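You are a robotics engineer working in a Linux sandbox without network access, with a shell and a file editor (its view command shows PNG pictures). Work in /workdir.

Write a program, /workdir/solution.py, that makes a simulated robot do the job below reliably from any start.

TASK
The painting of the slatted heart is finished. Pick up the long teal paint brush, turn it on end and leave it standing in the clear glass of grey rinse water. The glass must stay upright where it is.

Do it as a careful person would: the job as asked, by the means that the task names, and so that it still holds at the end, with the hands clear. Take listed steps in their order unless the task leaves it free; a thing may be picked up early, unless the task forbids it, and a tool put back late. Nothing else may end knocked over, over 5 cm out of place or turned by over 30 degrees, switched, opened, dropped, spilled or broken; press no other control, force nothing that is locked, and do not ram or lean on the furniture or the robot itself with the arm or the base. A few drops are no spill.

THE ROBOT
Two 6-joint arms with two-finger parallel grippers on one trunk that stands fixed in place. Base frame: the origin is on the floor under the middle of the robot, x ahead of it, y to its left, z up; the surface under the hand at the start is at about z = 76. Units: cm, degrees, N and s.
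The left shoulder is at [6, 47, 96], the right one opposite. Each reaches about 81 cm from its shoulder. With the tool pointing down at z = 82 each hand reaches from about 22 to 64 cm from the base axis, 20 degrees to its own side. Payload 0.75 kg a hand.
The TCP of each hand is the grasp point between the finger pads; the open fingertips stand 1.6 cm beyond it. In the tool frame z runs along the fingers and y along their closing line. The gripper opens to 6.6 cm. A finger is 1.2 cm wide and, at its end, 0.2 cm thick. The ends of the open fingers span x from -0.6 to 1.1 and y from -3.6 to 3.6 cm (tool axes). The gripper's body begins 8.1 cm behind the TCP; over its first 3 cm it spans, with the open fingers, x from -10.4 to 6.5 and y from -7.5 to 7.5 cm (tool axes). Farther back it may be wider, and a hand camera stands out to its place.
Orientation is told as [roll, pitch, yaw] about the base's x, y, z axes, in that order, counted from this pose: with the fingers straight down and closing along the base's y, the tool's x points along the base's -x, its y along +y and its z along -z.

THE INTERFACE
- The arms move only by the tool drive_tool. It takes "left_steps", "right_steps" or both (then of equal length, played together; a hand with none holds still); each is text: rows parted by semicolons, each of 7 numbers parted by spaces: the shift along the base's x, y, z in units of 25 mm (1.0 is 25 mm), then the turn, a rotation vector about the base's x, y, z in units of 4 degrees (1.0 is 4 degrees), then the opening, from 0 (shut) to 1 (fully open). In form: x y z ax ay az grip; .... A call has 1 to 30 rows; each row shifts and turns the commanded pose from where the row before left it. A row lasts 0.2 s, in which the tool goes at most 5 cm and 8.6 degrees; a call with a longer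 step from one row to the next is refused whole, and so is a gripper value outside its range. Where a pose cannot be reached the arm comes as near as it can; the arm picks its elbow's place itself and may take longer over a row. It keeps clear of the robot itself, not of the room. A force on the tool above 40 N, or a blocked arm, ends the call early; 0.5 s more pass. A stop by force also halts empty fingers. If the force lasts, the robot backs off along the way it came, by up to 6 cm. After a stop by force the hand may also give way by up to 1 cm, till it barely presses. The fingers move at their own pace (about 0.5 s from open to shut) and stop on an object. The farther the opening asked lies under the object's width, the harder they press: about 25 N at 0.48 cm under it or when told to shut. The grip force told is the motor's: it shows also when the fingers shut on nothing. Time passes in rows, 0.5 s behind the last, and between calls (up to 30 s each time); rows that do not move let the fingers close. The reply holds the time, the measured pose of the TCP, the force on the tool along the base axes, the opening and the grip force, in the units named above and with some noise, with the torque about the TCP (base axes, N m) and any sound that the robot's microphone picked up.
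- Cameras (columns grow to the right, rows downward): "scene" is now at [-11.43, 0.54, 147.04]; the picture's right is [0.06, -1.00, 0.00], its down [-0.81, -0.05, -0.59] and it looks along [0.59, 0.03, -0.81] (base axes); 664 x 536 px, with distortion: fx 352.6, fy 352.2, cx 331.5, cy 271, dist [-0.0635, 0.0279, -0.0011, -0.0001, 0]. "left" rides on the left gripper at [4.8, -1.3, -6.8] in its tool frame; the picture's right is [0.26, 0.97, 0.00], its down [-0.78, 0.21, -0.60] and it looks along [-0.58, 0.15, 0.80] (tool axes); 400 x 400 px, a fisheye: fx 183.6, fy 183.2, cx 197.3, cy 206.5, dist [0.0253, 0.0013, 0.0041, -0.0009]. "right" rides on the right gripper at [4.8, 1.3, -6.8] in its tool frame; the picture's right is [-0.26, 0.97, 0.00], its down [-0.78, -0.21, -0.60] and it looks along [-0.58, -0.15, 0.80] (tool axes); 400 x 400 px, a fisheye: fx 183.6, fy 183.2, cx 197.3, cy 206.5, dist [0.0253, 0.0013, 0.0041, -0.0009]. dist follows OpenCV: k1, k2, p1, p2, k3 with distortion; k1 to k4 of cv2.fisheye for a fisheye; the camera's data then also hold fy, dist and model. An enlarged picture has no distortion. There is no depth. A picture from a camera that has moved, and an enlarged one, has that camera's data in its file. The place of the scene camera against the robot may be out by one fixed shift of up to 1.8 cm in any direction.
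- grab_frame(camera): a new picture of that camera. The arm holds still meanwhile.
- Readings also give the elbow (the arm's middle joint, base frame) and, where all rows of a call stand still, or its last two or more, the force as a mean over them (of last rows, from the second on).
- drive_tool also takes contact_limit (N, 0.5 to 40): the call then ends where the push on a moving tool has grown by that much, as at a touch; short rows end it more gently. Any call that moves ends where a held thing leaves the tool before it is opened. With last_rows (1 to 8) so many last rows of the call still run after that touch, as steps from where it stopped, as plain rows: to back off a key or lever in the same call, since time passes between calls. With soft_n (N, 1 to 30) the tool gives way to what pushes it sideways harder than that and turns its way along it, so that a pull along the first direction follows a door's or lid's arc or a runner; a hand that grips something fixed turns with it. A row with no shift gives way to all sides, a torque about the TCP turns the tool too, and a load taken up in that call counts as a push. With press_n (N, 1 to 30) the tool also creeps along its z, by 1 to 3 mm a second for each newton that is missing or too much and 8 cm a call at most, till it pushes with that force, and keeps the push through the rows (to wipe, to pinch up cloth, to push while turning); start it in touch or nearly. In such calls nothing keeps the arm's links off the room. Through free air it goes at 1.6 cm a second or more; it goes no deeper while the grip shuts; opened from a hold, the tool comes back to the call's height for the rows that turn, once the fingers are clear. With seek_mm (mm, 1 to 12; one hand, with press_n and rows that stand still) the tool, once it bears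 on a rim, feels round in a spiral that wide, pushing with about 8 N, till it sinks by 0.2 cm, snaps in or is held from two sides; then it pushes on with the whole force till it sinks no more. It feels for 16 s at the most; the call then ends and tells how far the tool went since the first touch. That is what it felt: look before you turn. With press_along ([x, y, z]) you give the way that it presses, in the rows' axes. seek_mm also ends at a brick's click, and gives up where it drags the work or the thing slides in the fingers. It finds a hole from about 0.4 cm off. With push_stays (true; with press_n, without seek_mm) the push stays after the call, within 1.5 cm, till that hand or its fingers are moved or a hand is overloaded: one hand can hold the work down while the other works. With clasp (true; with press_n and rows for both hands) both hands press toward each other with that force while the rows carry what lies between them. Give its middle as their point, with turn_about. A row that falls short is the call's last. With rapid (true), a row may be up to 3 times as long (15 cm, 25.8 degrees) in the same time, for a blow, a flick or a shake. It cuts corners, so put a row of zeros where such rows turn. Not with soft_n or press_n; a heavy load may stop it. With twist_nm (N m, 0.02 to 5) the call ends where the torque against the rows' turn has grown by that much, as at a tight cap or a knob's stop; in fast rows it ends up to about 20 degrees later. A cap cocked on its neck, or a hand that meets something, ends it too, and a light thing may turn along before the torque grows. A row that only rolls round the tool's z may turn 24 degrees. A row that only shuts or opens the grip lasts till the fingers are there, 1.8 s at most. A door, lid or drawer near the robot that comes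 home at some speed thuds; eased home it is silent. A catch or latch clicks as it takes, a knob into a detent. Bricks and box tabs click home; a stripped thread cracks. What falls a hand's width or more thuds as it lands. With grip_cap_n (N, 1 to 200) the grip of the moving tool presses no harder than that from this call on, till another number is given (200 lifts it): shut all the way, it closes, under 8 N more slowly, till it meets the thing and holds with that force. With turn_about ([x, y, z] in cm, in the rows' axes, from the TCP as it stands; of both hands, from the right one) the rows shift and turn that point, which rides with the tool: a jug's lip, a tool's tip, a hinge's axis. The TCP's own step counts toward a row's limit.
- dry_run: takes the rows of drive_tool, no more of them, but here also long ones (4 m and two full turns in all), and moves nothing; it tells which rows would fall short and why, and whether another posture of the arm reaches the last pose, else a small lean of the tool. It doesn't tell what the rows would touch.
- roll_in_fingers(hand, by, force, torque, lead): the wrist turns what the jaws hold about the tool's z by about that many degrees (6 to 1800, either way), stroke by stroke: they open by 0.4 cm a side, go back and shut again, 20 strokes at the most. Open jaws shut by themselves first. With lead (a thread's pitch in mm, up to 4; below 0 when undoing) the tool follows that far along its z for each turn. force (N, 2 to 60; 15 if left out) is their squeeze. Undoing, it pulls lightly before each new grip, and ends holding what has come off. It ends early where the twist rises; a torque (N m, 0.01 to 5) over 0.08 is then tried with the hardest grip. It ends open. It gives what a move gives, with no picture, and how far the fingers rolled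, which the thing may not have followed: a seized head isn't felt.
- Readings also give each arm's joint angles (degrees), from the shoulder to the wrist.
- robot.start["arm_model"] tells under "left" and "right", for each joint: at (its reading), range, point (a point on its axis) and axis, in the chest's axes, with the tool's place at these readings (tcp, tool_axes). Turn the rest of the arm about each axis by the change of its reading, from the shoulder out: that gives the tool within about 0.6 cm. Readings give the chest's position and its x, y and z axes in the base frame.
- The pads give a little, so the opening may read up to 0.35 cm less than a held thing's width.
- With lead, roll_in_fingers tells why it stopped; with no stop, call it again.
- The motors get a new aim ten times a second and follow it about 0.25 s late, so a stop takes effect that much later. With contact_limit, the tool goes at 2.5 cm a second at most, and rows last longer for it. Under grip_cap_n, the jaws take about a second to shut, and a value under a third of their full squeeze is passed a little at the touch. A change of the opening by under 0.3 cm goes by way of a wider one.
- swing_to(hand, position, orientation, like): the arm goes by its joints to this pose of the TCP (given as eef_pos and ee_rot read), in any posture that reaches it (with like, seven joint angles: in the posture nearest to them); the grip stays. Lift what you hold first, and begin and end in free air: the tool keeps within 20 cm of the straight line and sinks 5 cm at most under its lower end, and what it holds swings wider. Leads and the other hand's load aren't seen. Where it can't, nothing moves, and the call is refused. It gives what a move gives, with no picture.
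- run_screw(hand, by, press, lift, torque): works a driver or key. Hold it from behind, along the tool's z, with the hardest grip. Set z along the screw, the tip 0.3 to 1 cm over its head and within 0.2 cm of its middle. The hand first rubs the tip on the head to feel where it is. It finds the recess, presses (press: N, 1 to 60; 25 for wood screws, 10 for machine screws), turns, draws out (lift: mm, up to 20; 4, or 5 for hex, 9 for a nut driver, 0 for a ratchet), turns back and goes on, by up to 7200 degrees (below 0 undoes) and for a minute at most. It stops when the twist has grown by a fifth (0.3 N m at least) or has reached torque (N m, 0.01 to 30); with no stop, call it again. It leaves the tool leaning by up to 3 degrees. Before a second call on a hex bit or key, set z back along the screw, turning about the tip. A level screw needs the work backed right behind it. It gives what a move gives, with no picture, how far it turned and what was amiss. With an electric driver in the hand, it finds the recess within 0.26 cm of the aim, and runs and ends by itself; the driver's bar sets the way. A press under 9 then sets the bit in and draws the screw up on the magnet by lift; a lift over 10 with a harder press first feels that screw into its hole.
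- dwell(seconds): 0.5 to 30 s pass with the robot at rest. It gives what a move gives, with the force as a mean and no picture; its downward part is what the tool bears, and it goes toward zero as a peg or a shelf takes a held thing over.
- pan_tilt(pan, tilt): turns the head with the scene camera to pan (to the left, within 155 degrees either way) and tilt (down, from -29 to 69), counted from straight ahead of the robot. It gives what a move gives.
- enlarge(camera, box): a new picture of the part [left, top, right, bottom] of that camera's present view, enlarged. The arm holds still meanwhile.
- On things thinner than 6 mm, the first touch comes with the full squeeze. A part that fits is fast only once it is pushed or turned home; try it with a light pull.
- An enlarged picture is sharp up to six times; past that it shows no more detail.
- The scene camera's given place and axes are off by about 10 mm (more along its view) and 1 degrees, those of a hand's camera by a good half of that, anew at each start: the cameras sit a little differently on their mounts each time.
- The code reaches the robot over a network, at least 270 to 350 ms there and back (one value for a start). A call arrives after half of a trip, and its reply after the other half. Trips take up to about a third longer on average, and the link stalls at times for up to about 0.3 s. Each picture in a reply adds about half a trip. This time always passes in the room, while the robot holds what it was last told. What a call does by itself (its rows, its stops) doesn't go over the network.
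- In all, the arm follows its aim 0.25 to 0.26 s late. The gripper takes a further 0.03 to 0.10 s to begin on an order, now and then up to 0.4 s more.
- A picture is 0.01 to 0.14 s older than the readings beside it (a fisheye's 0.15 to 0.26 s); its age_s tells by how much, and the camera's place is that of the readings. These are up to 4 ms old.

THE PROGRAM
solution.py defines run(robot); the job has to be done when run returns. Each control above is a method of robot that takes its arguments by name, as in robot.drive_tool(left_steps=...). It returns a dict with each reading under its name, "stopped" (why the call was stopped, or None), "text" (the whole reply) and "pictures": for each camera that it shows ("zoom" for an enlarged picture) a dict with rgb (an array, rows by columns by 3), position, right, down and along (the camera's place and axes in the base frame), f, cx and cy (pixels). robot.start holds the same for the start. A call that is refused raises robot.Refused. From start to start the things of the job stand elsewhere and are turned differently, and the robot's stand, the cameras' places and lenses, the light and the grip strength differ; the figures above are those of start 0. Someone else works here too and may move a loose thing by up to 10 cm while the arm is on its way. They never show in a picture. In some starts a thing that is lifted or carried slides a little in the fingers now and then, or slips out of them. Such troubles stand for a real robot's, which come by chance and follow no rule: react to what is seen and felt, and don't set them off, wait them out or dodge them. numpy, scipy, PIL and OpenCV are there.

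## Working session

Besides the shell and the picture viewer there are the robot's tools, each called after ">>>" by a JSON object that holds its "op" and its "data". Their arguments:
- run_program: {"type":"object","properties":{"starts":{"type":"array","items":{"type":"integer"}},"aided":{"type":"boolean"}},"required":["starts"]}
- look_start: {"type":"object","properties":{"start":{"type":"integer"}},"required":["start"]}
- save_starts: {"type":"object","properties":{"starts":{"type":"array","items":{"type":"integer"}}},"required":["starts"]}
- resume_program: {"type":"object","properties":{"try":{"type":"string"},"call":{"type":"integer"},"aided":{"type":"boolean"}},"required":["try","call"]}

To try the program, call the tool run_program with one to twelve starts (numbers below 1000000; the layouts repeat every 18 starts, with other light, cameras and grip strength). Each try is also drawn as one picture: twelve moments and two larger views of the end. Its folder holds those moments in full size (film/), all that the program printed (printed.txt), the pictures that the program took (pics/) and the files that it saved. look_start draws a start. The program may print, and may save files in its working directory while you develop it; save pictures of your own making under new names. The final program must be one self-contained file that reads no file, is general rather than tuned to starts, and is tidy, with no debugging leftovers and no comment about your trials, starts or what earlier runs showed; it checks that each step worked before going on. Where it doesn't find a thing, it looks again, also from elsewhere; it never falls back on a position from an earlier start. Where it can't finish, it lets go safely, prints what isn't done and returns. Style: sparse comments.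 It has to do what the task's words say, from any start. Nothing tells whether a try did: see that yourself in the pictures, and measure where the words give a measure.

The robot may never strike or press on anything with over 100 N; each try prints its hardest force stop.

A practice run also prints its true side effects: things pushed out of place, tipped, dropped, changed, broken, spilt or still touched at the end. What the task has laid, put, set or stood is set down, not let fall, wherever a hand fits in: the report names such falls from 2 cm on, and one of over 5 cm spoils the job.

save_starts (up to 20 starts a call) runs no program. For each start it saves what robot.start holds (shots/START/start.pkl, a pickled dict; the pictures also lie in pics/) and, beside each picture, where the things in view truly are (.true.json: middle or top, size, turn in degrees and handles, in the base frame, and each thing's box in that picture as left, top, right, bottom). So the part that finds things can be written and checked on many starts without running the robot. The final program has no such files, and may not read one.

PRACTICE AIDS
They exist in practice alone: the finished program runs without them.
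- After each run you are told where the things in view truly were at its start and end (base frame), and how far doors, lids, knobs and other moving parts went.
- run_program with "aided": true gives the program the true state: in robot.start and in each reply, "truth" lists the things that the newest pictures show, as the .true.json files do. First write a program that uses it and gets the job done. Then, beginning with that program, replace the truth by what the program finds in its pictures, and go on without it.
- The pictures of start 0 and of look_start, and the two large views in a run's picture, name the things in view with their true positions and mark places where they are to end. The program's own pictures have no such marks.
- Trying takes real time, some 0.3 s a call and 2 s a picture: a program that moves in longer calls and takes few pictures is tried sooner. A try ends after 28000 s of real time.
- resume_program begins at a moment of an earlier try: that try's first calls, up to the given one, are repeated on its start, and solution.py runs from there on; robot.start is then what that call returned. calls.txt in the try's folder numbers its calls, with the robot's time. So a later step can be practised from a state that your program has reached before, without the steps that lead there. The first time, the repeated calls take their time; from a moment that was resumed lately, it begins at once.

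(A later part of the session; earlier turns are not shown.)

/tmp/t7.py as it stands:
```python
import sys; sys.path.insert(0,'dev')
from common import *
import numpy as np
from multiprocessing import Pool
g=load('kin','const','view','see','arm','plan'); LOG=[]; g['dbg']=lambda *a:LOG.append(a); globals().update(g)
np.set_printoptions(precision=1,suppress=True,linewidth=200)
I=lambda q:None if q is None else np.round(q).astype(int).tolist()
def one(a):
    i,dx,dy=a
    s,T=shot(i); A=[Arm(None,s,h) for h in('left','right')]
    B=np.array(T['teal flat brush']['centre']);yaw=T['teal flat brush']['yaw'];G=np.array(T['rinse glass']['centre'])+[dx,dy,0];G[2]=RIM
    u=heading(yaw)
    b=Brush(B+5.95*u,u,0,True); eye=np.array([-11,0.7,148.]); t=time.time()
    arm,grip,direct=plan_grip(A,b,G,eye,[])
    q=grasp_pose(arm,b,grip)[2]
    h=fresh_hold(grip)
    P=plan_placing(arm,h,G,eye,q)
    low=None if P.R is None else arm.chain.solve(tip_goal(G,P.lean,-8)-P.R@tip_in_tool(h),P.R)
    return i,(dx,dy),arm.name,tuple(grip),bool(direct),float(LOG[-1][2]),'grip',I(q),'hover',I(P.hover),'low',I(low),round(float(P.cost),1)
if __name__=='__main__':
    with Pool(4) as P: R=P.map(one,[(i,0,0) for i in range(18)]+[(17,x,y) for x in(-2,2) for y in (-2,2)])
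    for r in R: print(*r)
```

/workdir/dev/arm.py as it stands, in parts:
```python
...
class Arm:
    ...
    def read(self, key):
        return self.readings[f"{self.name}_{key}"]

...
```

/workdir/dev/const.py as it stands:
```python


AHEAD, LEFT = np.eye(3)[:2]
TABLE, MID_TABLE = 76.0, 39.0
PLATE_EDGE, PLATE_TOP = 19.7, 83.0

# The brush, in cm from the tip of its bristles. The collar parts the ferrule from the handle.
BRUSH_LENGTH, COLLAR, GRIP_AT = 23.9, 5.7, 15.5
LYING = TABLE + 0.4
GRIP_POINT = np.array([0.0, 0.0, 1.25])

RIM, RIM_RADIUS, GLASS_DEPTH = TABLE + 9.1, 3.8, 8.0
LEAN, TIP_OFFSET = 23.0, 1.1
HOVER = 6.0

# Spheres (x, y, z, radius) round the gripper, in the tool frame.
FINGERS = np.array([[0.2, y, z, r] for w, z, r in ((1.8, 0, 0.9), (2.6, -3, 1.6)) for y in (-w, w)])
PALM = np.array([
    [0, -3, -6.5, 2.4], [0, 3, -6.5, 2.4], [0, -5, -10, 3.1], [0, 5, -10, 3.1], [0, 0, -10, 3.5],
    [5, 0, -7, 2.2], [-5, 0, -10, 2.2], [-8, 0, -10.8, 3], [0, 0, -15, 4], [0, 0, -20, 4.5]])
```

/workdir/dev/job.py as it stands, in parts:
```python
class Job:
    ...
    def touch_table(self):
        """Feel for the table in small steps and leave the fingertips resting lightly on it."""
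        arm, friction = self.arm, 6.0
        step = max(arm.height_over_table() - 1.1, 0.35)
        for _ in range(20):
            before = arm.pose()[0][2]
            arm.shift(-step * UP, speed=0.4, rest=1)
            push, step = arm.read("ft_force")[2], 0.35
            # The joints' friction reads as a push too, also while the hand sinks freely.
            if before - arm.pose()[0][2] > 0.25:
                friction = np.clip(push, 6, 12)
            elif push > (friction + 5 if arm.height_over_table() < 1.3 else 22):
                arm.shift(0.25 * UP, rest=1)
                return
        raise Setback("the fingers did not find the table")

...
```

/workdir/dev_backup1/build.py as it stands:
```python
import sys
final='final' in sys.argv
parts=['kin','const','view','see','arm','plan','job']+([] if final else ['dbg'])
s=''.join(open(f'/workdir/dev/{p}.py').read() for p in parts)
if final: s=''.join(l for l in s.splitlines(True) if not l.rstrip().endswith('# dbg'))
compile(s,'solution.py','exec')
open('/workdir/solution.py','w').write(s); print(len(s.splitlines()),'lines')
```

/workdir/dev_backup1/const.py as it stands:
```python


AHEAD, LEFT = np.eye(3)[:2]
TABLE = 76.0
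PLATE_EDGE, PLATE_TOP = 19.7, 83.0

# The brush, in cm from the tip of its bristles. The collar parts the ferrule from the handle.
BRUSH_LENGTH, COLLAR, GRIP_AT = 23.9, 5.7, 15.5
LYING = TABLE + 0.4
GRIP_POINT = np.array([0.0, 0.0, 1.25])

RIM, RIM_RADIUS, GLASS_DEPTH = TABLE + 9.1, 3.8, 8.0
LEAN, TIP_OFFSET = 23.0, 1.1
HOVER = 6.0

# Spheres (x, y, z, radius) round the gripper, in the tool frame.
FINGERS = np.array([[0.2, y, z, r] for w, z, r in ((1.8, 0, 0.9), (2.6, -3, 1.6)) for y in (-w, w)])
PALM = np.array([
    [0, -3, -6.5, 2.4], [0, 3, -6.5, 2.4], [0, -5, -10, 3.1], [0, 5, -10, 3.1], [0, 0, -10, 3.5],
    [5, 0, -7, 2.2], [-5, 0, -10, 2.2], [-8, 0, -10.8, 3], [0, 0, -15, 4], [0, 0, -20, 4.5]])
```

>>> {"op": "run_program", "data": {"starts": [29,30,31,32,33,34,53,36,50,45,68,71], "aided": true}}

```text
start 29: the program ran to its end; ended at 124 s after 77 calls; force stops 0; side effects: none; picture: runs/028_start29/film.png
truly, at the start (base frame, cm): teal flat brush middle [30.1, -17.4, 76.4], turned -84.0 degrees; rinse glass middle [40.7, 10.3, 80.6], turned 162.0 degrees; pine plaque middle [58.0, 12.0, 76.6], turned -90.0 degrees; fine brush middle [59.9, -1.0, 76.4], turned -2.0 degrees; small wooden heart middle [52.9, 26.0, 76.3], turned -80.0 degrees; wide brush middle [60.9, -5.4, 76.5], turned 2.0 degrees; sanding block middle [70.0, 10.0, 77.4], turned -85.0 degrees
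truly, at the end (base frame, cm): teal flat brush middle [45.3, 10.3, 87.3], turned 180.0 degrees; rinse glass middle [40.7, 10.3, 80.6], turned 162.0 degrees; small wooden heart middle [52.9, 26.0, 76.3], turned -80.0 degrees; fine brush middle [59.9, -1.0, 76.4], turned -2.0 degrees; wide brush middle [60.9, -5.4, 76.5], turned 2.0 degrees; pine plaque middle [58.0, 12.0, 76.6], turned -90.0 degrees; wooden star middle [59.3, 32.6, 76.3], turned -70.0 degrees; sanding block middle [70.0, 10.0, 77.4], turned -85.0 degrees; wooden tag middle [66.0, 27.0, 76.3], turned -102.0 degrees
Setback: the brush is not between the fingers
The brush stands in the glass.

start 30: the program ran to its end; ended at 92 s after 59 calls; force stops 0; side effects: none; picture: runs/028_start30/film.png
truly, at the start (base frame, cm): teal flat brush middle [44.1, -11.5, 76.4], turned 90.0 degrees; rinse glass middle [41.7, 11.1, 80.6], turned -150.0 degrees; pine plaque middle [58.0, 22.0, 76.6], turned -90.0 degrees; fine brush middle [59.9, 9.1, 76.4], turned -2.0 degrees; small wooden heart middle [52.9, 36.0, 76.3], turned -80.0 degrees; wide brush middle [61.0, 4.6, 76.5], turned 2.0 degrees
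truly, at the end (base frame, cm): teal flat brush middle [45.9, 11.4, 86.7], turned -175.0 degrees; rinse glass middle [41.7, 11.1, 80.6], turned -150.0 degrees; small wooden heart middle [52.9, 36.0, 76.3], turned -80.0 degrees; pine plaque middle [58.0, 22.0, 76.6], turned -90.0 degrees; wooden star middle [59.3, 42.6, 76.3], turned -70.0 degrees; fine brush middle [59.9, 9.1, 76.4], turned -2.0 degrees; wide brush middle [61.0, 4.6, 76.5], turned 2.0 degrees; wooden tag middle [66.0, 37.0, 76.3], turned -102.0 degrees; white paint lid middle [73.4, -10.3, 76.6], turned -90.0 degrees; sanding block middle [70.0, 20.0, 77.4], turned -85.0 degrees
The brush stands in the glass.

start 31: the program ran to its end; ended at 88 s after 52 calls; force stops 0; side effects: none; picture: runs/028_start31/film.png
truly, at the start (base frame, cm): teal flat brush middle [34.0, -21.0, 76.4], turned 36.0 degrees; rinse glass middle [37.8, 8.9, 80.6], turned -8.0 degrees; fine brush middle [64.9, 14.1, 76.4], turned -2.0 degrees; wide brush middle [66.0, 9.6, 76.5], turned 2.0 degrees; pine plaque middle [63.0, 27.0, 76.6], turned -90.0 degrees
truly, at the end (base frame, cm): teal flat brush middle [42.4, 8.8, 87.2], turned 179.0 degrees; rinse glass middle [37.8, 8.9, 80.6], turned -8.0 degrees; small wooden heart middle [57.9, 41.0, 76.3], turned -80.0 degrees; pine plaque middle [63.0, 27.0, 76.6], turned -90.0 degrees; wide brush middle [66.0, 9.6, 76.5], turned 2.0 degrees; fine brush middle [64.9, 14.1, 76.4], turned -2.0 degrees
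The brush stands in the glass.

start 32: the program ran to its end; ended at 90 s after 52 calls; force stops 0; side effects: none; picture: runs/028_start32/film.png
truly, at the start (base frame, cm): teal flat brush middle [52.0, -8.8, 76.4], turned -91.0 degrees; rinse glass middle [43.2, 2.2, 80.6], turned -178.0 degrees
truly, at the end (base frame, cm): teal flat brush middle [45.8, -1.1, 86.8], turned 133.0 degrees; rinse glass middle [43.2, 2.2, 80.6], turned -178.0 degrees; pine plaque middle [68.0, 22.0, 76.6], turned -90.0 degrees; small wooden heart middle [62.9, 36.0, 76.3], turned -80.0 degrees; fine brush middle [69.9, 9.1, 76.4], turned -2.0 degrees; wooden star middle [69.3, 42.6, 76.3], turned -70.0 degrees; wide brush middle [71.0, 4.6, 76.5], turned 2.0 degrees; sanding block middle [80.0, 20.0, 77.4], turned -85.0 degrees; wooden tag middle [76.0, 37.0, 76.3], turned -102.0 degrees
[4 8s] plan ('right', Grip(pitch=-12, roll=7, length=15.5), np.True_) 4.6
The brush stands in the glass.

start 33: the program ran to its end; ended at 121 s after 75 calls; force stops 1, the hardest at 40 N; side effects: none; picture: runs/028_start33/film.png
truly, at the start (base frame, cm): teal flat brush middle [37.0, -10.8, 76.4], turned 99.0 degrees; rinse glass middle [43.6, 11.1, 80.6], turned -21.0 degrees
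truly, at the end (base frame, cm): teal flat brush middle [48.2, 11.5, 87.3], turned -176.0 degrees; rinse glass middle [43.6, 11.1, 80.6], turned -21.0 degrees; small wooden heart middle [57.9, 41.0, 76.3], turned -80.0 degrees; pine plaque middle [63.0, 27.0, 76.6], turned -90.0 degrees; wide brush middle [66.0, 9.6, 76.5], turned 2.0 degrees; fine brush middle [64.9, 14.1, 76.4], turned -2.0 degrees; wooden star middle [64.3, 47.6, 76.3], turned -70.0 degrees; wooden tag middle [71.0, 42.0, 76.3], turned -102.0 degrees; white paint lid middle [78.4, -5.3, 76.6], turned -90.0 degrees; sanding block middle [75.0, 25.0, 77.4], turned -85.0 degrees
Setback: right arm: stopped in row 1 (right hand): the force on the tool passed its limit at 40 N (the readings are from after the stop); the commanded pose is now the measured one
The brush stands in the glass.

start 34: the program ran to its end; ended at 83 s after 53 calls; force stops 0; side effects: none; picture: runs/028_start34/film.png
truly, at the start (base frame, cm): teal flat brush middle [36.4, -12.8, 76.4], turned 130.0 degrees; rinse glass middle [23.4, 10.2, 80.6], turned -84.0 degrees; wide brush middle [61.0, 4.6, 76.5], turned 2.0 degrees; fine brush middle [59.9, 9.1, 76.4], turned -2.0 degrees
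truly, at the end (base frame, cm): teal flat brush middle [27.4, 12.4, 87.3], turned -149.0 degrees; rinse glass middle [23.4, 10.2, 80.6], turned -84.0 degrees; fine brush middle [59.9, 9.1, 76.4], turned -2.0 degrees; wide brush middle [61.0, 4.6, 76.5], turned 2.0 degrees; pine plaque middle [58.0, 22.0, 76.6], turned -90.0 degrees
The brush stands in the glass.

start 53: the program ran to its end; ended at 130 s after 78 calls; force stops 0; side effects: none; picture: runs/028_start53/film.png
truly, at the start (base frame, cm): teal flat brush middle [31.7, -13.2, 76.4], turned 70.0 degrees; rinse glass middle [35.5, 29.5, 80.6], turned 82.0 degrees; slatted wooden heart middle [67.9, -16.8, 76.4], turned 154.0 degrees
truly, at the end (base frame, cm): teal flat brush middle [39.9, 30.8, 87.3], turned -165.0 degrees; rinse glass middle [35.5, 29.5, 80.6], turned 82.0 degrees; small wooden heart middle [52.9, 46.0, 76.3], turned -80.0 degrees; pine plaque middle [58.0, 32.0, 76.6], turned -90.0 degrees; wooden star middle [59.3, 52.6, 76.3], turned -70.0 degrees; fine brush middle [59.9, 19.1, 76.4], turned -2.0 degrees; wide brush middle [61.0, 14.6, 76.5], turned 2.0 degrees; wooden tag middle [66.0, 47.0, 76.3], turned -102.0 degrees
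[4 8s] plan ('right', Grip(pitch=0, roll=0, length=15.5), np.False_) 5.3
Setback: the brush is not between the fingers
[22 44s] plan ('left', Grip(pitch=0, roll=-7, length=13), np.True_) 4.1
The brush stands in the glass.

start 36: the program ran to its end; ended at 111 s after 63 calls; force stops 0; side effects: none; picture: runs/028_start36/film.png
truly, at the start (base frame, cm): teal flat brush middle [50.6, -24.2, 76.4], turned 92.0 degrees; rinse glass middle [45.7, 16.6, 80.6], turned -152.0 degrees
truly, at the end (base frame, cm): teal flat brush middle [48.2, 13.2, 86.8], turned 123.0 degrees; rinse glass middle [45.7, 16.6, 80.6], turned -152.0 degrees; small wooden heart middle [62.9, 36.0, 76.3], turned -80.0 degrees; wooden star middle [69.3, 42.6, 76.3], turned -70.0 degrees; pine plaque middle [68.0, 22.0, 76.6], turned -90.0 degrees; wooden tag middle [76.0, 37.0, 76.3], turned -102.0 degrees; fine brush middle [69.9, 9.1, 76.4], turned -2.0 degrees; sanding block middle [80.0, 20.0, 77.4], turned -85.0 degrees; paint-clogged sandpaper middle [83.5, 43.5, 76.0]
The brush stands in the glass.

start 50: the program ran to its end; ended at 89 s after 56 calls; force stops 0; side effects: none; picture: runs/028_start50/film.png
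truly, at the start (base frame, cm): teal flat brush middle [52.0, -8.9, 76.4], turned -91.0 degrees; rinse glass middle [43.2, 2.2, 80.6], turned -178.0 degrees
truly, at the end (base frame, cm): teal flat brush middle [45.4, -1.4, 86.8], turned 127.0 degrees; rinse glass middle [43.2, 2.2, 80.6], turned -178.0 degrees; pine plaque middle [68.0, 22.0, 76.6], turned -90.0 degrees; small wooden heart middle [62.9, 36.0, 76.3], turned -80.0 degrees; fine brush middle [69.9, 9.0, 76.4], turned -2.0 degrees; wide brush middle [71.0, 4.6, 76.5], turned 2.0 degrees; wooden star middle [69.3, 42.6, 76.3], turned -70.0 degrees; sanding block middle [80.0, 20.0, 77.4], turned -85.0 degrees; wooden tag middle [76.0, 37.0, 76.3], turned -102.0 degrees
[4 8s] plan ('right', Grip(pitch=-12, roll=7, length=15.5), np.True_) 5.5
The brush stands in the glass.

start 45: the program ran to its end; ended at 95 s after 57 calls; force stops 0; side effects: none; picture: runs/028_start45/film.png
truly, at the start (base frame, cm): teal flat brush middle [34.4, 9.3, 76.4], turned -30.0 degrees; rinse glass middle [52.0, 31.6, 80.6], turned 101.0 degrees
truly, at the end (base frame, cm): teal flat brush middle [56.3, 33.5, 87.3], turned -156.0 degrees; rinse glass middle [52.0, 31.6, 80.6], turned 101.0 degrees; small wooden heart middle [57.9, 51.0, 76.3], turned -80.0 degrees; pine plaque middle [63.0, 37.0, 76.6], turned -90.0 degrees; wooden star middle [64.3, 57.6, 76.3], turned -70.0 degrees; wooden tag middle [71.0, 52.0, 76.3], turned -102.0 degrees; wide brush middle [66.0, 19.6, 76.5], turned 2.0 degrees; fine brush middle [65.0, 24.0, 76.4], turned -2.0 degrees; sanding block middle [75.0, 35.0, 77.4], turned -85.0 degrees; paint-clogged sandpaper middle [78.5, 58.5, 76.0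]; white paint lid middle [78.4, 4.7, 76.6], turned -90.0 degrees; slatted wooden heart middle [72.9, -11.8, 76.4], turned 154.0 degrees
The brush stands in the glass.

start 68: the program ran to its end; ended at 90 s after 57 calls; force stops 0; side effects: none; picture: runs/028_start68/film.png
truly, at the start (base frame, cm): teal flat brush middle [52.0, -8.8, 76.4], turned -91.0 degrees; rinse glass middle [43.2, 2.2, 80.6], turned -178.0 degrees
truly, at the end (base frame, cm): teal flat brush middle [45.5, -1.3, 86.7], turned 124.0 degrees; rinse glass middle [43.2, 2.2, 80.6], turned -178.0 degrees; pine plaque middle [68.0, 22.0, 76.6], turned -90.0 degrees; small wooden heart middle [62.9, 36.0, 76.3], turned -80.0 degrees; fine brush middle [69.9, 9.1, 76.4], turned -2.0 degrees; wooden star middle [69.3, 42.6, 76.3], turned -70.0 degrees; wide brush middle [71.0, 4.6, 76.5], turned 2.0 degrees; sanding block middle [80.0, 20.0, 77.4], turned -85.0 degrees; wooden tag middle [76.0, 37.0, 76.3], turned -102.0 degrees
[4 8s] plan ('right', Grip(pitch=-12, roll=7, length=15.5), np.True_) 4.7
The brush stands in the glass.

start 71: the program ran to its end; ended at 160 s after 87 calls; force stops 0; side effects: none; picture: runs/028_start71/film.png
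truly, at the start (base frame, cm): teal flat brush middle [31.7, -13.2, 76.4], turned 70.0 degrees; rinse glass middle [35.5, 29.5, 80.6], turned 82.0 degrees
truly, at the end (base frame, cm): teal flat brush middle [40.1, 30.1, 87.3], turned -169.0 degrees; rinse glass middle [35.5, 29.5, 80.6], turned 82.0 degrees; small wooden heart middle [52.9, 46.0, 76.3], turned -80.0 degrees; pine plaque middle [58.0, 32.0, 76.6], turned -90.0 degrees; wooden star middle [59.3, 52.6, 76.3], turned -70.0 degrees; fine brush middle [59.9, 19.1, 76.4], turned -2.0 degrees; wide brush middle [61.0, 14.6, 76.5], turned 2.0 degrees; wooden tag middle [66.0, 47.0, 76.3], turned -102.0 degrees
[4 8s] plan ('right', Grip(pitch=0, roll=0, length=15.5), np.False_) 5.3
Setback: the brush has to be laid down and gripped anew
The brush stands in the glass.
```

```bash
cd /workdir; sed -n '7,26p' runs/028_start33/log.txt | cut -c1-200; echo; grep -v "sight\|fit cost" runs/028_start36/log.txt | sed -n '20,50p' | cut -c1-200
```

```text
[4 8s] travel right rise 0 room [5.0, 5.0, 5.0, 5.0, 5.0] [[34, -35, 103], [34, -29, 100], [35, -24, 97], [36, -19, 95], [36, -13, 92]] [ 48.26  22.37  86.82   0.04  70.79 129.69]
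[5 15s]    mv right [ 35.88 -13.88  91.81] lag [-0.24 -0.66  0.16] [-1. -0.  0.] F [-10.1, -12.3, -0.6] w 4.6 0.0 [48, 22, 87, -1, 72, 130] 
[6 15s] hand look [ 36.59 -10.66  76.4 ] 96.7 score 20.1 True lateral 1.08 ([37.0, -10.8, 76.4], 99.0)
[7 17s]    mv right [ 37.16 -13.69  83.93] lag [-0.09 -0.17  0.44] [-1. -1.  0.] F [0.2, 1.1, 4.7] w 4.0 0.2 [47, 29, 92, 0, 58, 130] 
[8 18s]    mv right [ 37.08 -14.12  83.52] lag [-0.01 -0.1   0.31] [-1. -1.  0.] F [1.5, 2.0, 3.9] w 4.0 0.0 [47, 29, 93, 0, 58, 130] 
[9 18s] hand look [ 37.04 -10.81  76.4 ] 96.5 score 17.5 True lateral 0.33 ([37.0, -10.8, 76.4], 99.0)
[10 20s]    mv right [ 37.48 -14.43  80.23] lag [ 0.03 -0.19  0.49] [-1. -1. -0.] F [2.5, 3.5, 5.3] w 3.31 0.1 [46, 32, 94, 0, 53, 129] 
[11 22s]    mv right [ 37.39 -14.53  78.64] lag [-0.06 -0.29  0.43] [-1. -1. -0.] F [1.1, -0.2, 5.8] w 3.31 0.0 [46, 34, 94, 0, 52, 129] 
[12 23s]    mv right [ 37.38 -14.45  78.41] lag [-0.07 -0.21  0.55] [-1. -1.  0.] F [3.7, 1.8, 4.9] w 3.31 0.0 [46, 35, 94, 0, 51, 129] 
[13 24s]    mv right [ 37.38 -14.46  78.09] lag [-0.07 -0.22  0.58] [-1. -1.  0.] F [2.6, 2.4, 5.5] w 3.31 0.1 [46, 35, 94, 0, 50, 129] 
[14 26s]    mv right [ 37.34 -14.5   77.64] lag [-0.11 -0.26  0.48] [-1. -1.  0.] F [-0.8, 0.0, 6.9] w 3.31 0.0 [46, 36, 95, 0, 50, 129] 
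[15 27s]    mv right [ 37.38 -14.5   77.64] lag [-0.07 -0.26  0.83] [-1. -1.  0.] F [-0.9, -1.1, 15.3] w 3.33 1.6 [46, 36, 95, 0, 50, 129] 
[16 28s]    mv right [ 37.38 -14.5   77.64] lag [-0.07 -0.26  0.58] [-1. -1.  0.] F [-1.8, -2.1, 11.9] w 3.34 1.8 [46, 36, 95, 0, 50, 129] 
[17 28s] hand look [37.24 -9.71 76.4 ] 96.3 score 15.8 False lateral 0.4 ([37.0, -10.8, 76.4], 99.0)
[18 30s]    mv right [ 36.8  -14.52  77.64] lag [-0.65 -0.28  0.58] [-1.  0.  1.] F [-4.8, -2.9, 16.7] w 1.71 6.4 [46, 35, 95, 1, 50, 129] 
[19 31s]    mv right [ 36.8  -14.5   77.65] lag [-0.65 -0.26  0.59] [-1.  0.  1.] F [-1.8, -3.2, -0.6] w 0.95 0.0 [46, 35, 95, 1, 50, 129] stopped in row 1 (right hand): the force on the tool passed i
[20 32s]    mv right [ 36.8  -14.5   77.66] lag [0.   0.   0.01] [ 0. -0.  0.] F [7.9, 7.0, 1.6] w 2.64 0.2 [46, 35, 95, 1, 50, 129] 
[21 36s]    mv right [ 37.08 -14.05 104.78] lag [ 0.28  0.45 -1.22] [-1.  1.  0.] F [-2.1, -1.6, -8.5] w 2.64 0.0 [46, 21, 64, 1, 98, 129] 
[22 37s]    mv right [ 37.08 -14.03 105.05] lag [ 0.28  0.47 -0.95] [-1.  1.  0.] F [-3.6, -4.1, -8.8] w 6.56 0.2 [46, 21, 64, 1, 98, 129] 
[22 37s] travel right rise 0 room [5.0, 5.0, 5.0, 5.0, 5.0] [[36, -20, 106], [35, -25, 106], [35, -30, 106], [34, -35, 106], [33, -40, 106]] [ 14.51 -15.13 106.18   0.02  89.    14.47]

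[17 31s]    mv right [ 49.74 -27.38  77.76] lag [-0.27 -0.08  0.49] [-1. -1.  0.] F [1.5, 2.3, 6.0] w 1.53 0.0 [24, 39, 87, 0, 54, 115] 
[18 33s]    mv right [ 49.74 -27.39  77.74] lag [-0.27 -0.09  0.47] [-1. -1.  0.] F [2.1, 1.5, 6.6] w 0.66 32.7 [24, 39, 87, 0, 54, 115] 
[19 34s]    mv right [ 49.03 -27.78  80.51] lag [-0.98 -0.48 -1.76] [-2.  2.  0.] F [0.3, -0.4, -9.1] w 0.66 32.9 [24, 36, 86, 0, 60, 115] 
[20 38s]    mv right [ 50.08 -27.38 104.96] lag [ 0.07 -0.08 -0.64] [-1.  0.  0.] F [-11.6, -6.5, -8.7] w 0.66 32.9 [24, 27, 53, 0, 100, 115] 
[20 38s] order [4.0, 4.0]
[20 38s] travel left rise 0 room [5.0, 5.0, 5.0, 5.0, 5.0] [[34, 39, 105], [36, 38, 104], [37, 38, 103], [38, 37, 102], [39, 36, 102]] [  -7.85   -2.56  115.62   51.63   76.87 -108.39]
[21 43s]    mv left [ 39.21  36.31 102.36] lag [-0.21  0.1   0.78] [-0.  1. -1.] F [2.2, 0.0, 6.6] w 6.59 0.0 [-8, -3, 114, 51, 79, -107] 
[21 43s] travel right rise 0 room [5.0, 5.0, 5.0, 5.0, 5.0] [[50, -19, 106], [49, -11, 105], [49, -3, 105], [49, 5, 105], [48, 13, 105]] [  49.36   47.1    62.25  141.51   35.07 -122.27]
[22 50s]    mv right [ 48.62   3.73 104.9 ] lag [-0.11 -0.22 -0.42] [0. 1. 0.] F [-1.8, -3.4, 3.1] w 0.66 33.2 [37, 38, 74, 109, 51, -67] 
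[23 53s]    mv right [ 47.89  12.79 104.58] lag [-0.04 -0.08 -0.6 ] [-0.  0.  1.] F [-12.3, -17.0, 2.5] w 0.66 33.1 [49, 48, 62, 140, 36, -121] 
[25 54s]    mv right [ 48.03  12.88 103.68] lag [ 0.04 -0.07 -0.09] [0. 0. 0.] F [2.2, 2.9, 4.9] w 0.66 32.7 [49, 49, 62, 144, 37, -125] 
[26 55s]    mv right [ 47.74  13.01 103.11] lag [-0.17  0.08 -0.15] [ 0. -0.  1.] F [1.3, 3.3, 4.2] w 0.66 33.2 [49, 49, 63, 143, 38, -124] 
[28 55s] measure tip [-5.09  0.77  1.79] axis [-0.29  0.06 -0.95] hold [ 0.98 -0.06 -0.19] 16.69 G [48.32 14.47 85.6 ] centre err [ 0.12  0.01 -0.21] foot [86.7, 110.2] glass [45.7, 16.6, 80.6] 0
[28 55s] travel right rise 5 room [5.0, 5.0, 5.0, 5.0, 5.0] [[48, 12, 107], [46, 9, 109], [46, 7, 109], [48, 8, 109], [49, 9, 107]] [  62.99   48.17   57.56 -118.34   48.97  147.39]
[29 64s]    mv right [ 49.26   9.26 106.67] lag [-0.23  0.11 -0.1 ] [-0.  0.  1.] F [1.3, 2.5, 5.0] w 0.66 32.8 [63, 48, 58, -119, 49, 148] 
[30 65s]    mv right [ 49.44   9.19 104.76] lag [-0.29  0.17 -0.09] [-0. -0.  1.] F [1.9, 3.4, 4.0] w 0.66 32.9 [63, 50, 59, -122, 50, 152] 
[32 65s] measure tip [0.41 2.38 6.36] axis [-0.08  0.41 -0.91] hold [ 1.   -0.04 -0.09] 15.52 G [48.93 13.6  84.51] centre err [-0.03 -0.01 -0.17] foot [91.1, 113.9] glass [45.7, 16.6, 80.6] 0
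[32 65s] order [4.0, 4.0]
[32 65s] travel left rise 0 room [5.0, 5.0, 5.0, 5.0, 5.0] [[41, 36, 101], [43, 35, 101], [45, 34, 101], [47, 34, 101], [49, 33, 101]] [  -1.63   21.15   84.2    48.65   88.18 -107.79]
[33 70s]    mv left [ 48.51  33.57 101.26] lag [-0.31  0.34  0.27] [-1.  2. -0.] F [-18.6, -0.5, -2.7] w 6.59 0.0 [-2, 21, 84, 49, 90, -107] 
[33 70s] travel right rise 0 room [5.0, 5.0, 5.0, 5.0, 5.0] [[50, 9, 105], [50, 9, 105], [50, 9, 105], [50, 9, 105], [50, 9, 105]] [  62.03   46.25   61.84 -116.36   45.04  146.48]
[34 73s]    mv right [ 49.72   9.04 101.64] lag [-0.13  0.42 -3.07] [-2.  0.  1.] F [11.3, 20.0, -6.6] w 0.66 32.9 [62, 49, 63, -119, 45, 148] 
[36 75s]    mv right [ 49.88   8.64 102.51] lag [-0.1   0.46 -3.25] [-3.  1.  1.] F [9.8, 17.1, -6.8] w 0.66 32.9 [62, 48, 63, -119, 46, 150] 
[38 75s] measure tip [-0.29  0.79  3.88] axis [-0.16  0.34 -0.93] hold [ 1.   -0.05 -0.08] 14.97 G [48.89 13.39 84.84] centre err [-0.05  0.06 -0.14] foot [88.6, 111.8] glass [45.7, 16.6, 80.6] 0
[39 78s]    mv right [ 49.81   8.35 102.88] lag [ 0.   -0.04 -0.5 ] [-0. -0.  1.] F [2.1, 4.3, 3.3] w 0.66 32.9 [62, 48, 64, -120, 47, 153] 
[40 80s]    mv right [ 49.68   8.63 100.21] lag [-0.03 -0.26 -0.43] [-1.  0.  1.] F [-7.1, -15.4, 4.9] w 0.66 33.1 [62, 50, 64, -122, 49, 155] 
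[42 80s] measure tip [-0.43  1.16  1.57] axis [-0.15  0.36 -0.92] hold [ 0.99 -0.06 -0.09] 14.89 G [48.98 13.28 85.06] centre err [ 0.   -0.02 -0.13] foot [86.3, 109.3] glass [45.7, 16.6, 80.6] 0
[43 84s]    mv right [49.6   8.68 96.52] lag [-0.07 -0.05 -0.05] [-0. -0.  1.] F [3.0, 3.8, 4.4] w 0.66 33.7 [62, 54, 64, -125, 51, 160] 
[44 85s]    mv right [49.5   8.57 96.1 ] lag [-0.22  0.05 -0.09] [-0. -0.  1.] F [2.5, 4.7, 4.1] w 0.66 33.1 [62, 54, 64, -126, 52, 161] 
[46 85s] measure tip [-0.65  1.25 -2.41] axis [-0.16  0.36 -0.92] hold [ 0.99 -0.05 -0.1 ] 14.8 G [48.92 13.19 85.06] centre err [0.07 0.09 0.05] foot [82.2, 105.1] glass [45.7, 16.6, 80.6] 0
[47 89s]    mv right [49.53  8.3  92.98] lag [-0.38  0.03 -0.12] [-0. -0.  1.] F [-2.6, -4.3, 6.5] w 0.66 32.6 [62, 58, 65, -128, 53, 165] 
```

```bash
cd /workdir; cat > /tmp/stat.py <<'E'
import re,glob,sys,numpy as np
num=lambda s:[float(x) for x in re.findall(r'-?\d+\.?\d*(?:e-?\d+)?',s)]
rows=[];first=[]
for f in sorted(sum((glob.glob(f'/workdir/runs/{p}_start*/log.txt') for p in sys.argv[1:]),[])):
    L=open(f).read().splitlines()
    mv=[]
    for l in L:
        m=re.search(r'mv (\w+) \[(.*?)\] lag \[(.*?)\] \[(.*?)\] F \[(.*?)\] w (\S+) (\S+)',l)
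        if m: mv.append((np.array(num(m[2])),np.array(num(m[3])),np.array(num(m[5])),float(m[6]),float(m[7])))
    for a,b,c in zip(mv,mv[1:],mv[2:]):
        if 3.1<a[3]<3.5 and 1.2<b[3]<2.4:
            rows.append((a[2][2],np.linalg.norm((b[0]-a[0])[:2]),np.linalg.norm(b[2]),np.linalg.norm(c[2]),c[0][2]-a[0][2],c[3],c[4]))
    ms=[l for l in L if 'measure tip' in l]
    if ms:
        m=re.search(r'tip \[(.*?)\].*hold \[(.*?)\] (\S+).*foot \[(.*?),',ms[0])
        if m: t=num(m[1]); first.append((float(m[4])-85.1,np.hypot(*t[:2]),np.degrees(np.arcsin(num(m[2])[2])),float(m[3])))
np.set_printoptions(precision=2,suppress=True,linewidth=200)
r=np.array(rows);print(len(r),'push, side shift, F half, F shut, dz, width, gripF');print(np.percentile(r,[0,10,50,90,100],axis=0))
r=np.array(first);print(len(r),'foot over rim, off axis, pivot, length');print(np.percentile(r,[0,10,50,90,100],axis=0))
E
python3 /tmp/stat.py 025 026 027 028
```

```text
46 push, side shift, F half, F shut, dz, width, gripF
[[ 8.2   0.01  5.78  3.72 -0.32  0.56  0.  ]
 [ 9.05  0.05  6.67  7.48 -0.1   0.62  1.1 ]
 [11.05  0.21 12.14 10.94 -0.03  0.66 29.05]
 [13.55  0.52 19.47 17.33  0.    1.25 33.15]
 [16.4   0.78 24.8  25.14  0.01  1.63 33.5 ]]
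31 foot over rim, off axis, pivot, length
[[  0.3    0.25 -14.48  13.  ]
 [  1.8    1.11 -10.95  14.51]
 [  3.6    2.39  -1.72  15.58]
 [  5.2    4.12   1.72  16.95]
 [  5.9    5.39   8.63  18.44]]
```

```bash
cd /workdir; for f in runs/02[5-8]_start*/log.txt; do grep -m1 -H "measure tip" $f; done | awk -F'foot \\[' '{split($2,a,","); if (a[1]<87.3) print}' | cut -c1-230; cd dev; sed -i 's/^HOVER = 6.0/HOVER = 8.0/' const.py; sed -i 's/arm.shift(0.25 \* UP, rest=1)/arm.shift(0.6 * UP, rest=1)/' job.py; python3 build.py; cd ..; OMP_NUM_THREADS=1 python3 /tmp/t7.py | cut -c1-150 | head -18
```

```text
runs/025_start0/log.txt:[28 52s] measure tip [-2.98  0.73  1.89] axis [-0.29  0.07 -0.95] hold [ 0.98 -0.06 -0.18] 16.73 G [48.31 14.46 85.64] centre err [-0.02 -0.12 -0.21] foot [86.9, 110.3] glass [45.7, 16.6, 80.6] 0
runs/025_start4/log.txt:[28 49s] measure tip [-3.24  0.19  1.79] axis [-0.41  0.01 -0.91] hold [ 1.    0.02 -0.04] 16.99 G [34.47 19.38 85.81] centre err [-0.12 -0.07 -0.02] foot [86.6, 109.0] glass [32.6, 19.9, 80.6] 0
runs/027_start22/log.txt:[30 50s] measure tip [-4.12  0.04  2.25] axis [-0.41 -0.01 -0.91] hold [ 1.    0.01 -0.06] 16.95 G [34.36 19.17 85.77] centre err [-0.15  0.15  0.06] foot [87.0, 109.5] glass [32.6, 19.9, 80.6] 0
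runs/027_start28/log.txt:[57 98s] measure tip [-4.18  0.26  0.14] axis [-0.31 -0.12 -0.94] hold [ 1.   -0.07 -0.03] 18.0 G [35.97  6.63 86.24] centre err [-0.13 -0.15 -0.48] foot [85.4, 108.7] glass [33.9, 7.8, 80.6] 0
runs/028_start36/log.txt:[28 55s] measure tip [-5.09  0.77  1.79] axis [-0.29  0.06 -0.95] hold [ 0.98 -0.06 -0.19] 16.69 G [48.32 14.47 85.6 ] centre err [ 0.12  0.01 -0.21] foot [86.7, 110.2] glass [45.7, 16.6, 80.6] 0
1209 lines
0 (0, 0) right (0, 0, 15.5) True 2.6 grip [23, 41, 85, 0, 55, 111] hover [48, 46, 61, 139, 33, -119] low [48, 62, 61, 151, 47, -134] 2.6
1 (0, 0) right (0, 0, 15.5) True 1.1 grip [44, 41, 84, 0, 55, 85] hover [48, 37, 70, 121, 31, -102] low [48, 53, 74, 140, 44, -126] 1.1
2 (0, 0) right (0, 0, 15.5) True 0.7 grip [43, 35, 95, 0, 50, -141] hover [49, 35, 74, 123, 32, -104] low [49, 51, 77, 141, 46, -128] 0.7
3 (0, 0) right (0, 0, 15.5) True 0.8 grip [44, 36, 94, 0, 50, -20] hover [47, 32, 79, 125, 34, -108] low [47, 49, 83, 142, 48, -130] 0.8
4 (0, 0) right (0, 0, 15.5) True 1.0 grip [57, 39, 88, 0, 53, -48] hover [57, 42, 61, 115, 29, -95] low [57, 57, 65, 137, 41, -122] 1.0
5 (0, 0) right (0, 0, 15.5) True 0.6 grip [57, 35, 96, 0, 49, -97] hover [43, 34, 76, 107, 50, -93] low [43, 50, 80, 121, 59, -116] 0.6
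6 (0, 0) right (0, 0, 15.5) True 1.9 grip [50, 30, 105, 0, 45, 165] hover [46, 30, 83, 109, 52, -97] low [46, 47, 87, 122, 61, -119] 1.4
7 (0, 0) right (0, 0, 15.5) True 0.8 grip [53, 35, 95, 0, 49, -21] hover [46, 40, 66, 118, 30, -99] low [46, 55, 70, 139, 42, -124] 0.8
8 (0, 0) right (0, 0, 15.5) True 0.7 grip [58, 39, 87, 0, 53, -54] hover [40, 40, 65, 104, 48, -87] low [40, 55, 69, 118, 55, -110] 0.7
9 (0, 0) left (0, 0, 15.5) True 0.9 grip [55, 33, 99, 0, 48, -154] hover [-1, 3, 125, 132, 49, -121] low [-1, 29, 129, 144, 72, -144] 0.9
10 (0, 0) right (0, 0, 15.5) True 1.3 grip [39, 48, 70, 0, 62, 118] hover [45, 30, 82, 109, 52, -96] low [45, 47, 86, 122, 61, -119] 1.3
11 (0, 0) right (0, 0, 15.5) True 0.8 grip [55, 30, 106, 0, 44, -41] hover [47, 32, 79, 125, 34, -108] low [47, 49, 83, 142, 48, -130] 0.8
12 (0, 0) right (0, 0, 15.5) True 1.3 grip [40, 42, 82, 0, 56, 130] hover [47, 34, 75, 123, 33, -105] low [47, 50, 79, 141, 47, -128] 1.3
13 (0, 0) right (0, 0, 15.5) True 1.2 grip [44, 21, 122, 0, 36, -164] hover [48, 27, 88, 128, 37, -112] low [48, 45, 91, 144, 52, -133] 0.8
14 (0, 0) right (-12, 7, 15.5) True 4.4 grip [41, 60, 48, 5, 59, -51] hover [37, 33, 94, 141, 67, -125] low [37, 55, 90, 144, 81, -136] 2.3
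15 (0, 0) right (0, 0, 15.5) True 1.3 grip [46, 36, 94, 0, 50, 127] hover [45, 36, 72, 122, 32, -103] low [45, 52, 76, 141, 45, -127] 1.3
16 (0, 0) right (0, 0, 15.5) True 1.1 grip [43, 36, 94, 0, 50, 93] hover [54, 27, 87, 110, 53, -98] low [54, 45, 91, 122, 63, -121] 1.1
17 (0, 0) right (0, 0, 15.5) False 5.5 grip [51, 27, 112, 0, 42, 161] hover None low None inf
```

>>> {"op": "run_program", "data": {"starts": [54,55,56,57,58,59,60,61,62,64,69,72], "aided": true}}

```text
start 54: the program ran to its end; ended at 95 s after 60 calls; force stops 0; side effects: none; picture: runs/029_start54/film.png
truly, at the start (base frame, cm): teal flat brush middle [50.6, -24.2, 76.4], turned 92.0 degrees; rinse glass middle [45.7, 16.6, 80.6], turned -152.0 degrees
truly, at the end (base frame, cm): teal flat brush middle [50.0, 14.8, 87.2], turned 158.0 degrees; rinse glass middle [45.7, 16.6, 80.6], turned -152.0 degrees; small wooden heart middle [62.9, 36.0, 76.3], turned -80.0 degrees; fine brush middle [69.9, 9.1, 76.4], turned -2.0 degrees; wooden star middle [69.3, 42.6, 76.3], turned -70.0 degrees; wide brush middle [71.0, 4.6, 76.5], turned 2.0 degrees; pine plaque middle [68.0, 22.0, 76.6], turned -90.0 degrees; wooden tag middle [76.0, 37.0, 76.3], turned -102.0 degrees
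[4 8s] plan ('right', Grip(pitch=12, roll=0, length=15.5), np.True_) 3.4
The brush stands in the glass.

start 55: the program ran to its end; ended at 87 s after 53 calls; force stops 0; side effects: none; picture: runs/029_start55/film.png
truly, at the start (base frame, cm): teal flat brush middle [38.0, -10.4, 76.4], turned 139.0 degrees; rinse glass middle [41.2, 13.2, 80.6], turned -104.0 degrees
truly, at the end (base frame, cm): teal flat brush middle [45.7, 12.2, 87.3], turned 167.0 degrees; rinse glass middle [41.2, 13.2, 80.6], turned -104.0 degrees; small wooden heart middle [62.9, 36.0, 76.3], turned -80.0 degrees; fine brush middle [69.9, 9.0, 76.4], turned -2.0 degrees; pine plaque middle [68.0, 22.0, 76.6], turned -90.0 degrees; wide brush middle [71.0, 4.6, 76.5], turned 2.0 degrees; wooden star middle [69.3, 42.6, 76.3], turned -70.0 degrees
The brush stands in the glass.

start 56: the program ran to its end; ended at 90 s after 58 calls; force stops 0; side effects: none; picture: runs/029_start56/film.png
truly, at the start (base frame, cm): teal flat brush middle [42.7, -15.9, 76.4], turned 4.0 degrees; rinse glass middle [40.0, 12.7, 80.6], turned 31.0 degrees
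truly, at the end (base frame, cm): teal flat brush middle [44.5, 11.9, 87.4], turned 171.0 degrees; rinse glass middle [40.0, 12.7, 80.6], turned 31.0 degrees; small wooden heart middle [62.9, 46.0, 76.3], turned -80.0 degrees; pine plaque middle [68.0, 32.0, 76.6], turned -90.0 degrees
The brush stands in the glass.

start 57: the program ran to its end; ended at 82 s after 56 calls; force stops 0; side effects: none; picture: runs/029_start57/film.png
truly, at the start (base frame, cm): teal flat brush middle [37.0, -18.8, 76.4], turned -116.0 degrees; rinse glass middle [40.3, 10.6, 80.6], turned 13.0 degrees; fine brush middle [59.9, 9.0, 76.4], turned -2.0 degrees; pine plaque middle [58.0, 22.0, 76.6], turned -90.0 degrees; wide brush middle [61.0, 4.6, 76.5], turned 2.0 degrees; small wooden heart middle [52.9, 36.0, 76.3], turned -80.0 degrees
truly, at the end (base frame, cm): teal flat brush middle [44.5, 11.5, 86.7], turned -169.0 degrees; rinse glass middle [40.3, 10.6, 80.6], turned 13.0 degrees; small wooden heart middle [52.9, 36.0, 76.3], turned -80.0 degrees; pine plaque middle [58.0, 22.0, 76.6], turned -90.0 degrees; wooden star middle [59.3, 42.6, 76.3], turned -70.0 degrees; wide brush middle [61.0, 4.6, 76.5], turned 2.0 degrees; fine brush middle [59.9, 9.0, 76.4], turned -2.0 degrees; wooden tag middle [66.0, 37.0, 76.3], turned -102.0 degrees; white paint lid middle [73.4, -10.3, 76.6], turned -90.0 degrees; sanding block middle [70.0, 20.0, 77.4], turned -85.0 degrees
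The brush stands in the glass.

start 58: the program ran to its end; ended at 85 s after 56 calls; force stops 0; side effects: none; picture: runs/029_start58/film.png
truly, at the start (base frame, cm): teal flat brush middle [32.5, -10.7, 76.4], turned -75.0 degrees; rinse glass middle [32.6, 19.9, 80.6], turned -139.0 degrees; fine brush middle [59.9, 9.1, 76.4], turned -2.0 degrees; wide brush middle [61.0, 4.6, 76.5], turned 2.0 degrees
truly, at the end (base frame, cm): teal flat brush middle [37.2, 19.7, 87.3], turned 179.0 degrees; rinse glass middle [32.6, 19.9, 80.6], turned -139.0 degrees; fine brush middle [59.9, 9.1, 76.4], turned -2.0 degrees; pine plaque middle [58.0, 22.0, 76.6], turned -90.0 degrees; wide brush middle [61.0, 4.6, 76.5], turned 2.0 degrees; small wooden heart middle [52.9, 36.0, 76.3], turned -80.0 degrees; wooden star middle [59.3, 42.6, 76.3], turned -70.0 degrees; sanding block middle [70.0, 20.0, 77.4], turned -85.0 degrees
The brush stands in the glass.

start 59: the program ran to its end; ended at 87 s after 57 calls; force stops 0; side effects: none; picture: runs/029_start59/film.png
truly, at the start (base frame, cm): teal flat brush middle [33.8, -11.1, 76.4], turned -26.0 degrees; rinse glass middle [37.3, 8.2, 80.6], turned -134.0 degrees; pine plaque middle [63.0, 17.0, 76.6], turned -90.0 degrees; small wooden heart middle [57.9, 31.0, 76.3], turned -80.0 degrees; fine brush middle [64.9, 4.1, 76.4], turned -2.0 degrees
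truly, at the end (base frame, cm): teal flat brush middle [41.6, 7.9, 86.8], turned -179.0 degrees; rinse glass middle [37.3, 8.2, 80.6], turned -134.0 degrees; small wooden heart middle [57.9, 31.0, 76.3], turned -80.0 degrees; wooden star middle [64.3, 37.6, 76.3], turned -70.0 degrees; fine brush middle [64.9, 4.1, 76.4], turned -2.0 degrees; wide brush middle [66.0, -0.4, 76.5], turned 2.0 degrees; pine plaque middle [63.0, 17.0, 76.6], turned -90.0 degrees; wooden tag middle [71.0, 32.0, 76.3], turned -102.0 degrees
The brush stands in the glass.

start 60: the program ran to its end; ended at 162 s after 96 calls; force stops 0; side effects: none; picture: runs/029_start60/film.png
truly, at the start (base frame, cm): teal flat brush middle [34.5, -12.0, 76.4], turned 57.0 degrees; rinse glass middle [32.5, 8.2, 80.6], turned 22.0 degrees; pine plaque middle [63.0, 17.0, 76.6], turned -90.0 degrees; small wooden heart middle [57.9, 31.0, 76.3], turned -80.0 degrees; fine brush middle [64.9, 4.0, 76.4], turned -2.0 degrees
truly, at the end (base frame, cm): teal flat brush middle [36.5, 9.7, 86.7], turned -161.0 degrees; rinse glass middle [32.5, 8.2, 80.6], turned 22.0 degrees; small wooden heart middle [57.9, 31.0, 76.3], turned -80.0 degrees; fine brush middle [64.9, 4.0, 76.4], turned -2.0 degrees; wide brush middle [66.0, -0.4, 76.5], turned 2.0 degrees; wooden star middle [64.3, 37.6, 76.3], turned -70.0 degrees; pine plaque middle [63.0, 17.0, 76.6], turned -90.0 degrees
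Setback: right arm: stopped in row 8 (right hand): the held thing left the tool; the commanded pose is now the measured one
Setback: the brush is not between the fingers
The brush stands in the glass.

start 61: the program ran to its end; ended at 83 s after 58 calls; force stops 0; side effects: none; picture: runs/029_start61/film.png
truly, at the start (base frame, cm): teal flat brush middle [32.0, -14.9, 76.4], turned -106.0 degrees; rinse glass middle [43.9, 12.9, 80.6], turned -98.0 degrees; pine plaque middle [63.0, 17.0, 76.6], turned -90.0 degrees; fine brush middle [64.9, 4.1, 76.4], turned -2.0 degrees; small wooden heart middle [57.9, 31.0, 76.3], turned -80.0 degrees; wide brush middle [66.0, -0.4, 76.5], turned 2.0 degrees
truly, at the end (base frame, cm): teal flat brush middle [48.3, 11.7, 87.3], turned 165.0 degrees; rinse glass middle [43.9, 12.9, 80.6], turned -98.0 degrees; small wooden heart middle [57.9, 31.0, 76.3], turned -80.0 degrees; wooden star middle [64.3, 37.6, 76.3], turned -70.0 degrees; fine brush middle [64.9, 4.1, 76.4], turned -2.0 degrees; pine plaque middle [63.0, 17.0, 76.6], turned -90.0 degrees; wide brush middle [66.0, -0.4, 76.5], turned 2.0 degrees; wooden tag middle [71.0, 32.0, 76.3], turned -102.0 degrees
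The brush stands in the glass.

start 62: the program ran to its end; ended at 108 s after 65 calls; force stops 0; side effects: none; picture: runs/029_start62/film.png
truly, at the start (base frame, cm): teal flat brush middle [32.9, -10.2, 76.4], turned -68.0 degrees; rinse glass middle [42.9, 8.5, 80.6], turned -65.0 degrees
truly, at the end (base frame, cm): teal flat brush middle [47.0, 7.4, 86.7], turned 162.0 degrees; rinse glass middle [42.9, 8.5, 80.6], turned -65.0 degrees; small wooden heart middle [57.9, 41.0, 76.3], turned -80.0 degrees; pine plaque middle [63.0, 27.0, 76.6], turned -90.0 degrees; fine brush middle [64.9, 14.1, 76.4], turned -2.0 degrees; wooden star middle [64.3, 47.6, 76.3], turned -70.0 degrees; wide brush middle [66.0, 9.6, 76.5], turned 2.0 degrees
Setback: the brush is not where it was
The brush stands in the glass.

start 64: the program ran to its end; ended at 117 s after 72 calls; force stops 0; side effects: none; picture: runs/029_start64/film.png
truly, at the start (base frame, cm): teal flat brush middle [46.2, -10.1, 76.4], turned 101.0 degrees; rinse glass middle [33.9, 7.8, 80.6], turned 82.0 degrees; pine plaque middle [63.0, 27.0, 76.6], turned -90.0 degrees; fine brush middle [64.9, 14.1, 76.4], turned -2.0 degrees
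truly, at the end (base frame, cm): teal flat brush middle [38.1, 7.0, 86.9], turned 177.0 degrees; rinse glass middle [33.9, 7.8, 80.6], turned 82.0 degrees; small wooden heart middle [57.9, 41.0, 76.3], turned -80.0 degrees; wide brush middle [66.0, 9.6, 76.5], turned 2.0 degrees; fine brush middle [64.9, 14.1, 76.4], turned -2.0 degrees
Setback: the brush is not where it was
The brush stands in the glass.

start 69: the program ran to its end; ended at 92 s after 58 calls; force stops 0; side effects: none; picture: runs/029_start69/film.png
truly, at the start (base frame, cm): teal flat brush middle [37.0, -10.8, 76.4], turned 99.0 degrees; rinse glass middle [43.6, 11.1, 80.6], turned -21.0 degrees
truly, at the end (base frame, cm): teal flat brush middle [48.0, 9.7, 87.3], turned 165.0 degrees; rinse glass middle [43.6, 11.1, 80.6], turned -21.0 degrees; small wooden heart middle [57.9, 41.0, 76.3], turned -80.0 degrees; pine plaque middle [63.0, 27.0, 76.6], turned -90.0 degrees; wide brush middle [66.0, 9.6, 76.5], turned 2.0 degrees; fine brush middle [64.9, 14.0, 76.4], turned -2.0 degrees; wooden star middle [64.3, 47.6, 76.3], turned -70.0 degrees; wooden tag middle [71.0, 42.0, 76.3], turned -102.0 degrees; white paint lid middle [78.4, -5.3, 76.6], turned -90.0 degrees; sanding block middle [75.0, 25.0, 77.4], turned -85.0 degrees
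The brush stands in the glass.

start 72: the program ran to its end; ended at 119 s after 71 calls; force stops 0; side effects: none; picture: runs/029_start72/film.png
truly, at the start (base frame, cm): teal flat brush middle [50.6, -24.2, 76.4], turned 92.0 degrees; rinse glass middle [45.7, 16.6, 80.6], turned -152.0 degrees
truly, at the end (base frame, cm): teal flat brush middle [47.4, 12.7, 86.8], turned 115.0 degrees; rinse glass middle [45.7, 16.6, 80.6], turned -152.0 degrees; small wooden heart middle [62.9, 36.0, 76.3], turned -80.0 degrees; fine brush middle [69.9, 9.1, 76.4], turned -2.0 degrees; wooden star middle [69.3, 42.6, 76.3], turned -70.0 degrees; wide brush middle [71.0, 4.6, 76.5], turned 2.0 degrees; pine plaque middle [68.0, 22.0, 76.6], turned -90.0 degrees; wooden tag middle [76.0, 37.0, 76.3], turned -102.0 degrees
Setback: the brush is not where it was
[14 30s] plan ('right', Grip(pitch=12, roll=0, length=15.5), np.True_) 2.9
The brush stands in the glass.
```

```bash
python3 /tmp/stat.py 029
```

```text
13 push, side shift, F half, F shut, dz, width, gripF
[[ 3.1   0.01  2.85  1.73 -0.07  0.6  22.4 ]
 [ 4.68  0.02  2.92  4.4  -0.05  0.64 23.56]
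 [ 5.7   0.03  4.81  6.37 -0.02  0.67 32.5 ]
 [ 8.02  0.13 12.22 12.17 -0.    0.69 33.1 ]
 [ 8.5   0.41 13.32 12.98  0.01  0.7  33.3 ]]
12 foot over rim, off axis, pivot, length
[[ 3.9   0.85 -9.79 13.78]
 [ 3.92  1.49 -3.27 14.41]
 [ 5.35  2.32  0.29 15.89]
 [ 7.59  3.48  2.18 16.88]
 [ 9.    3.6   2.29 16.99]]
```

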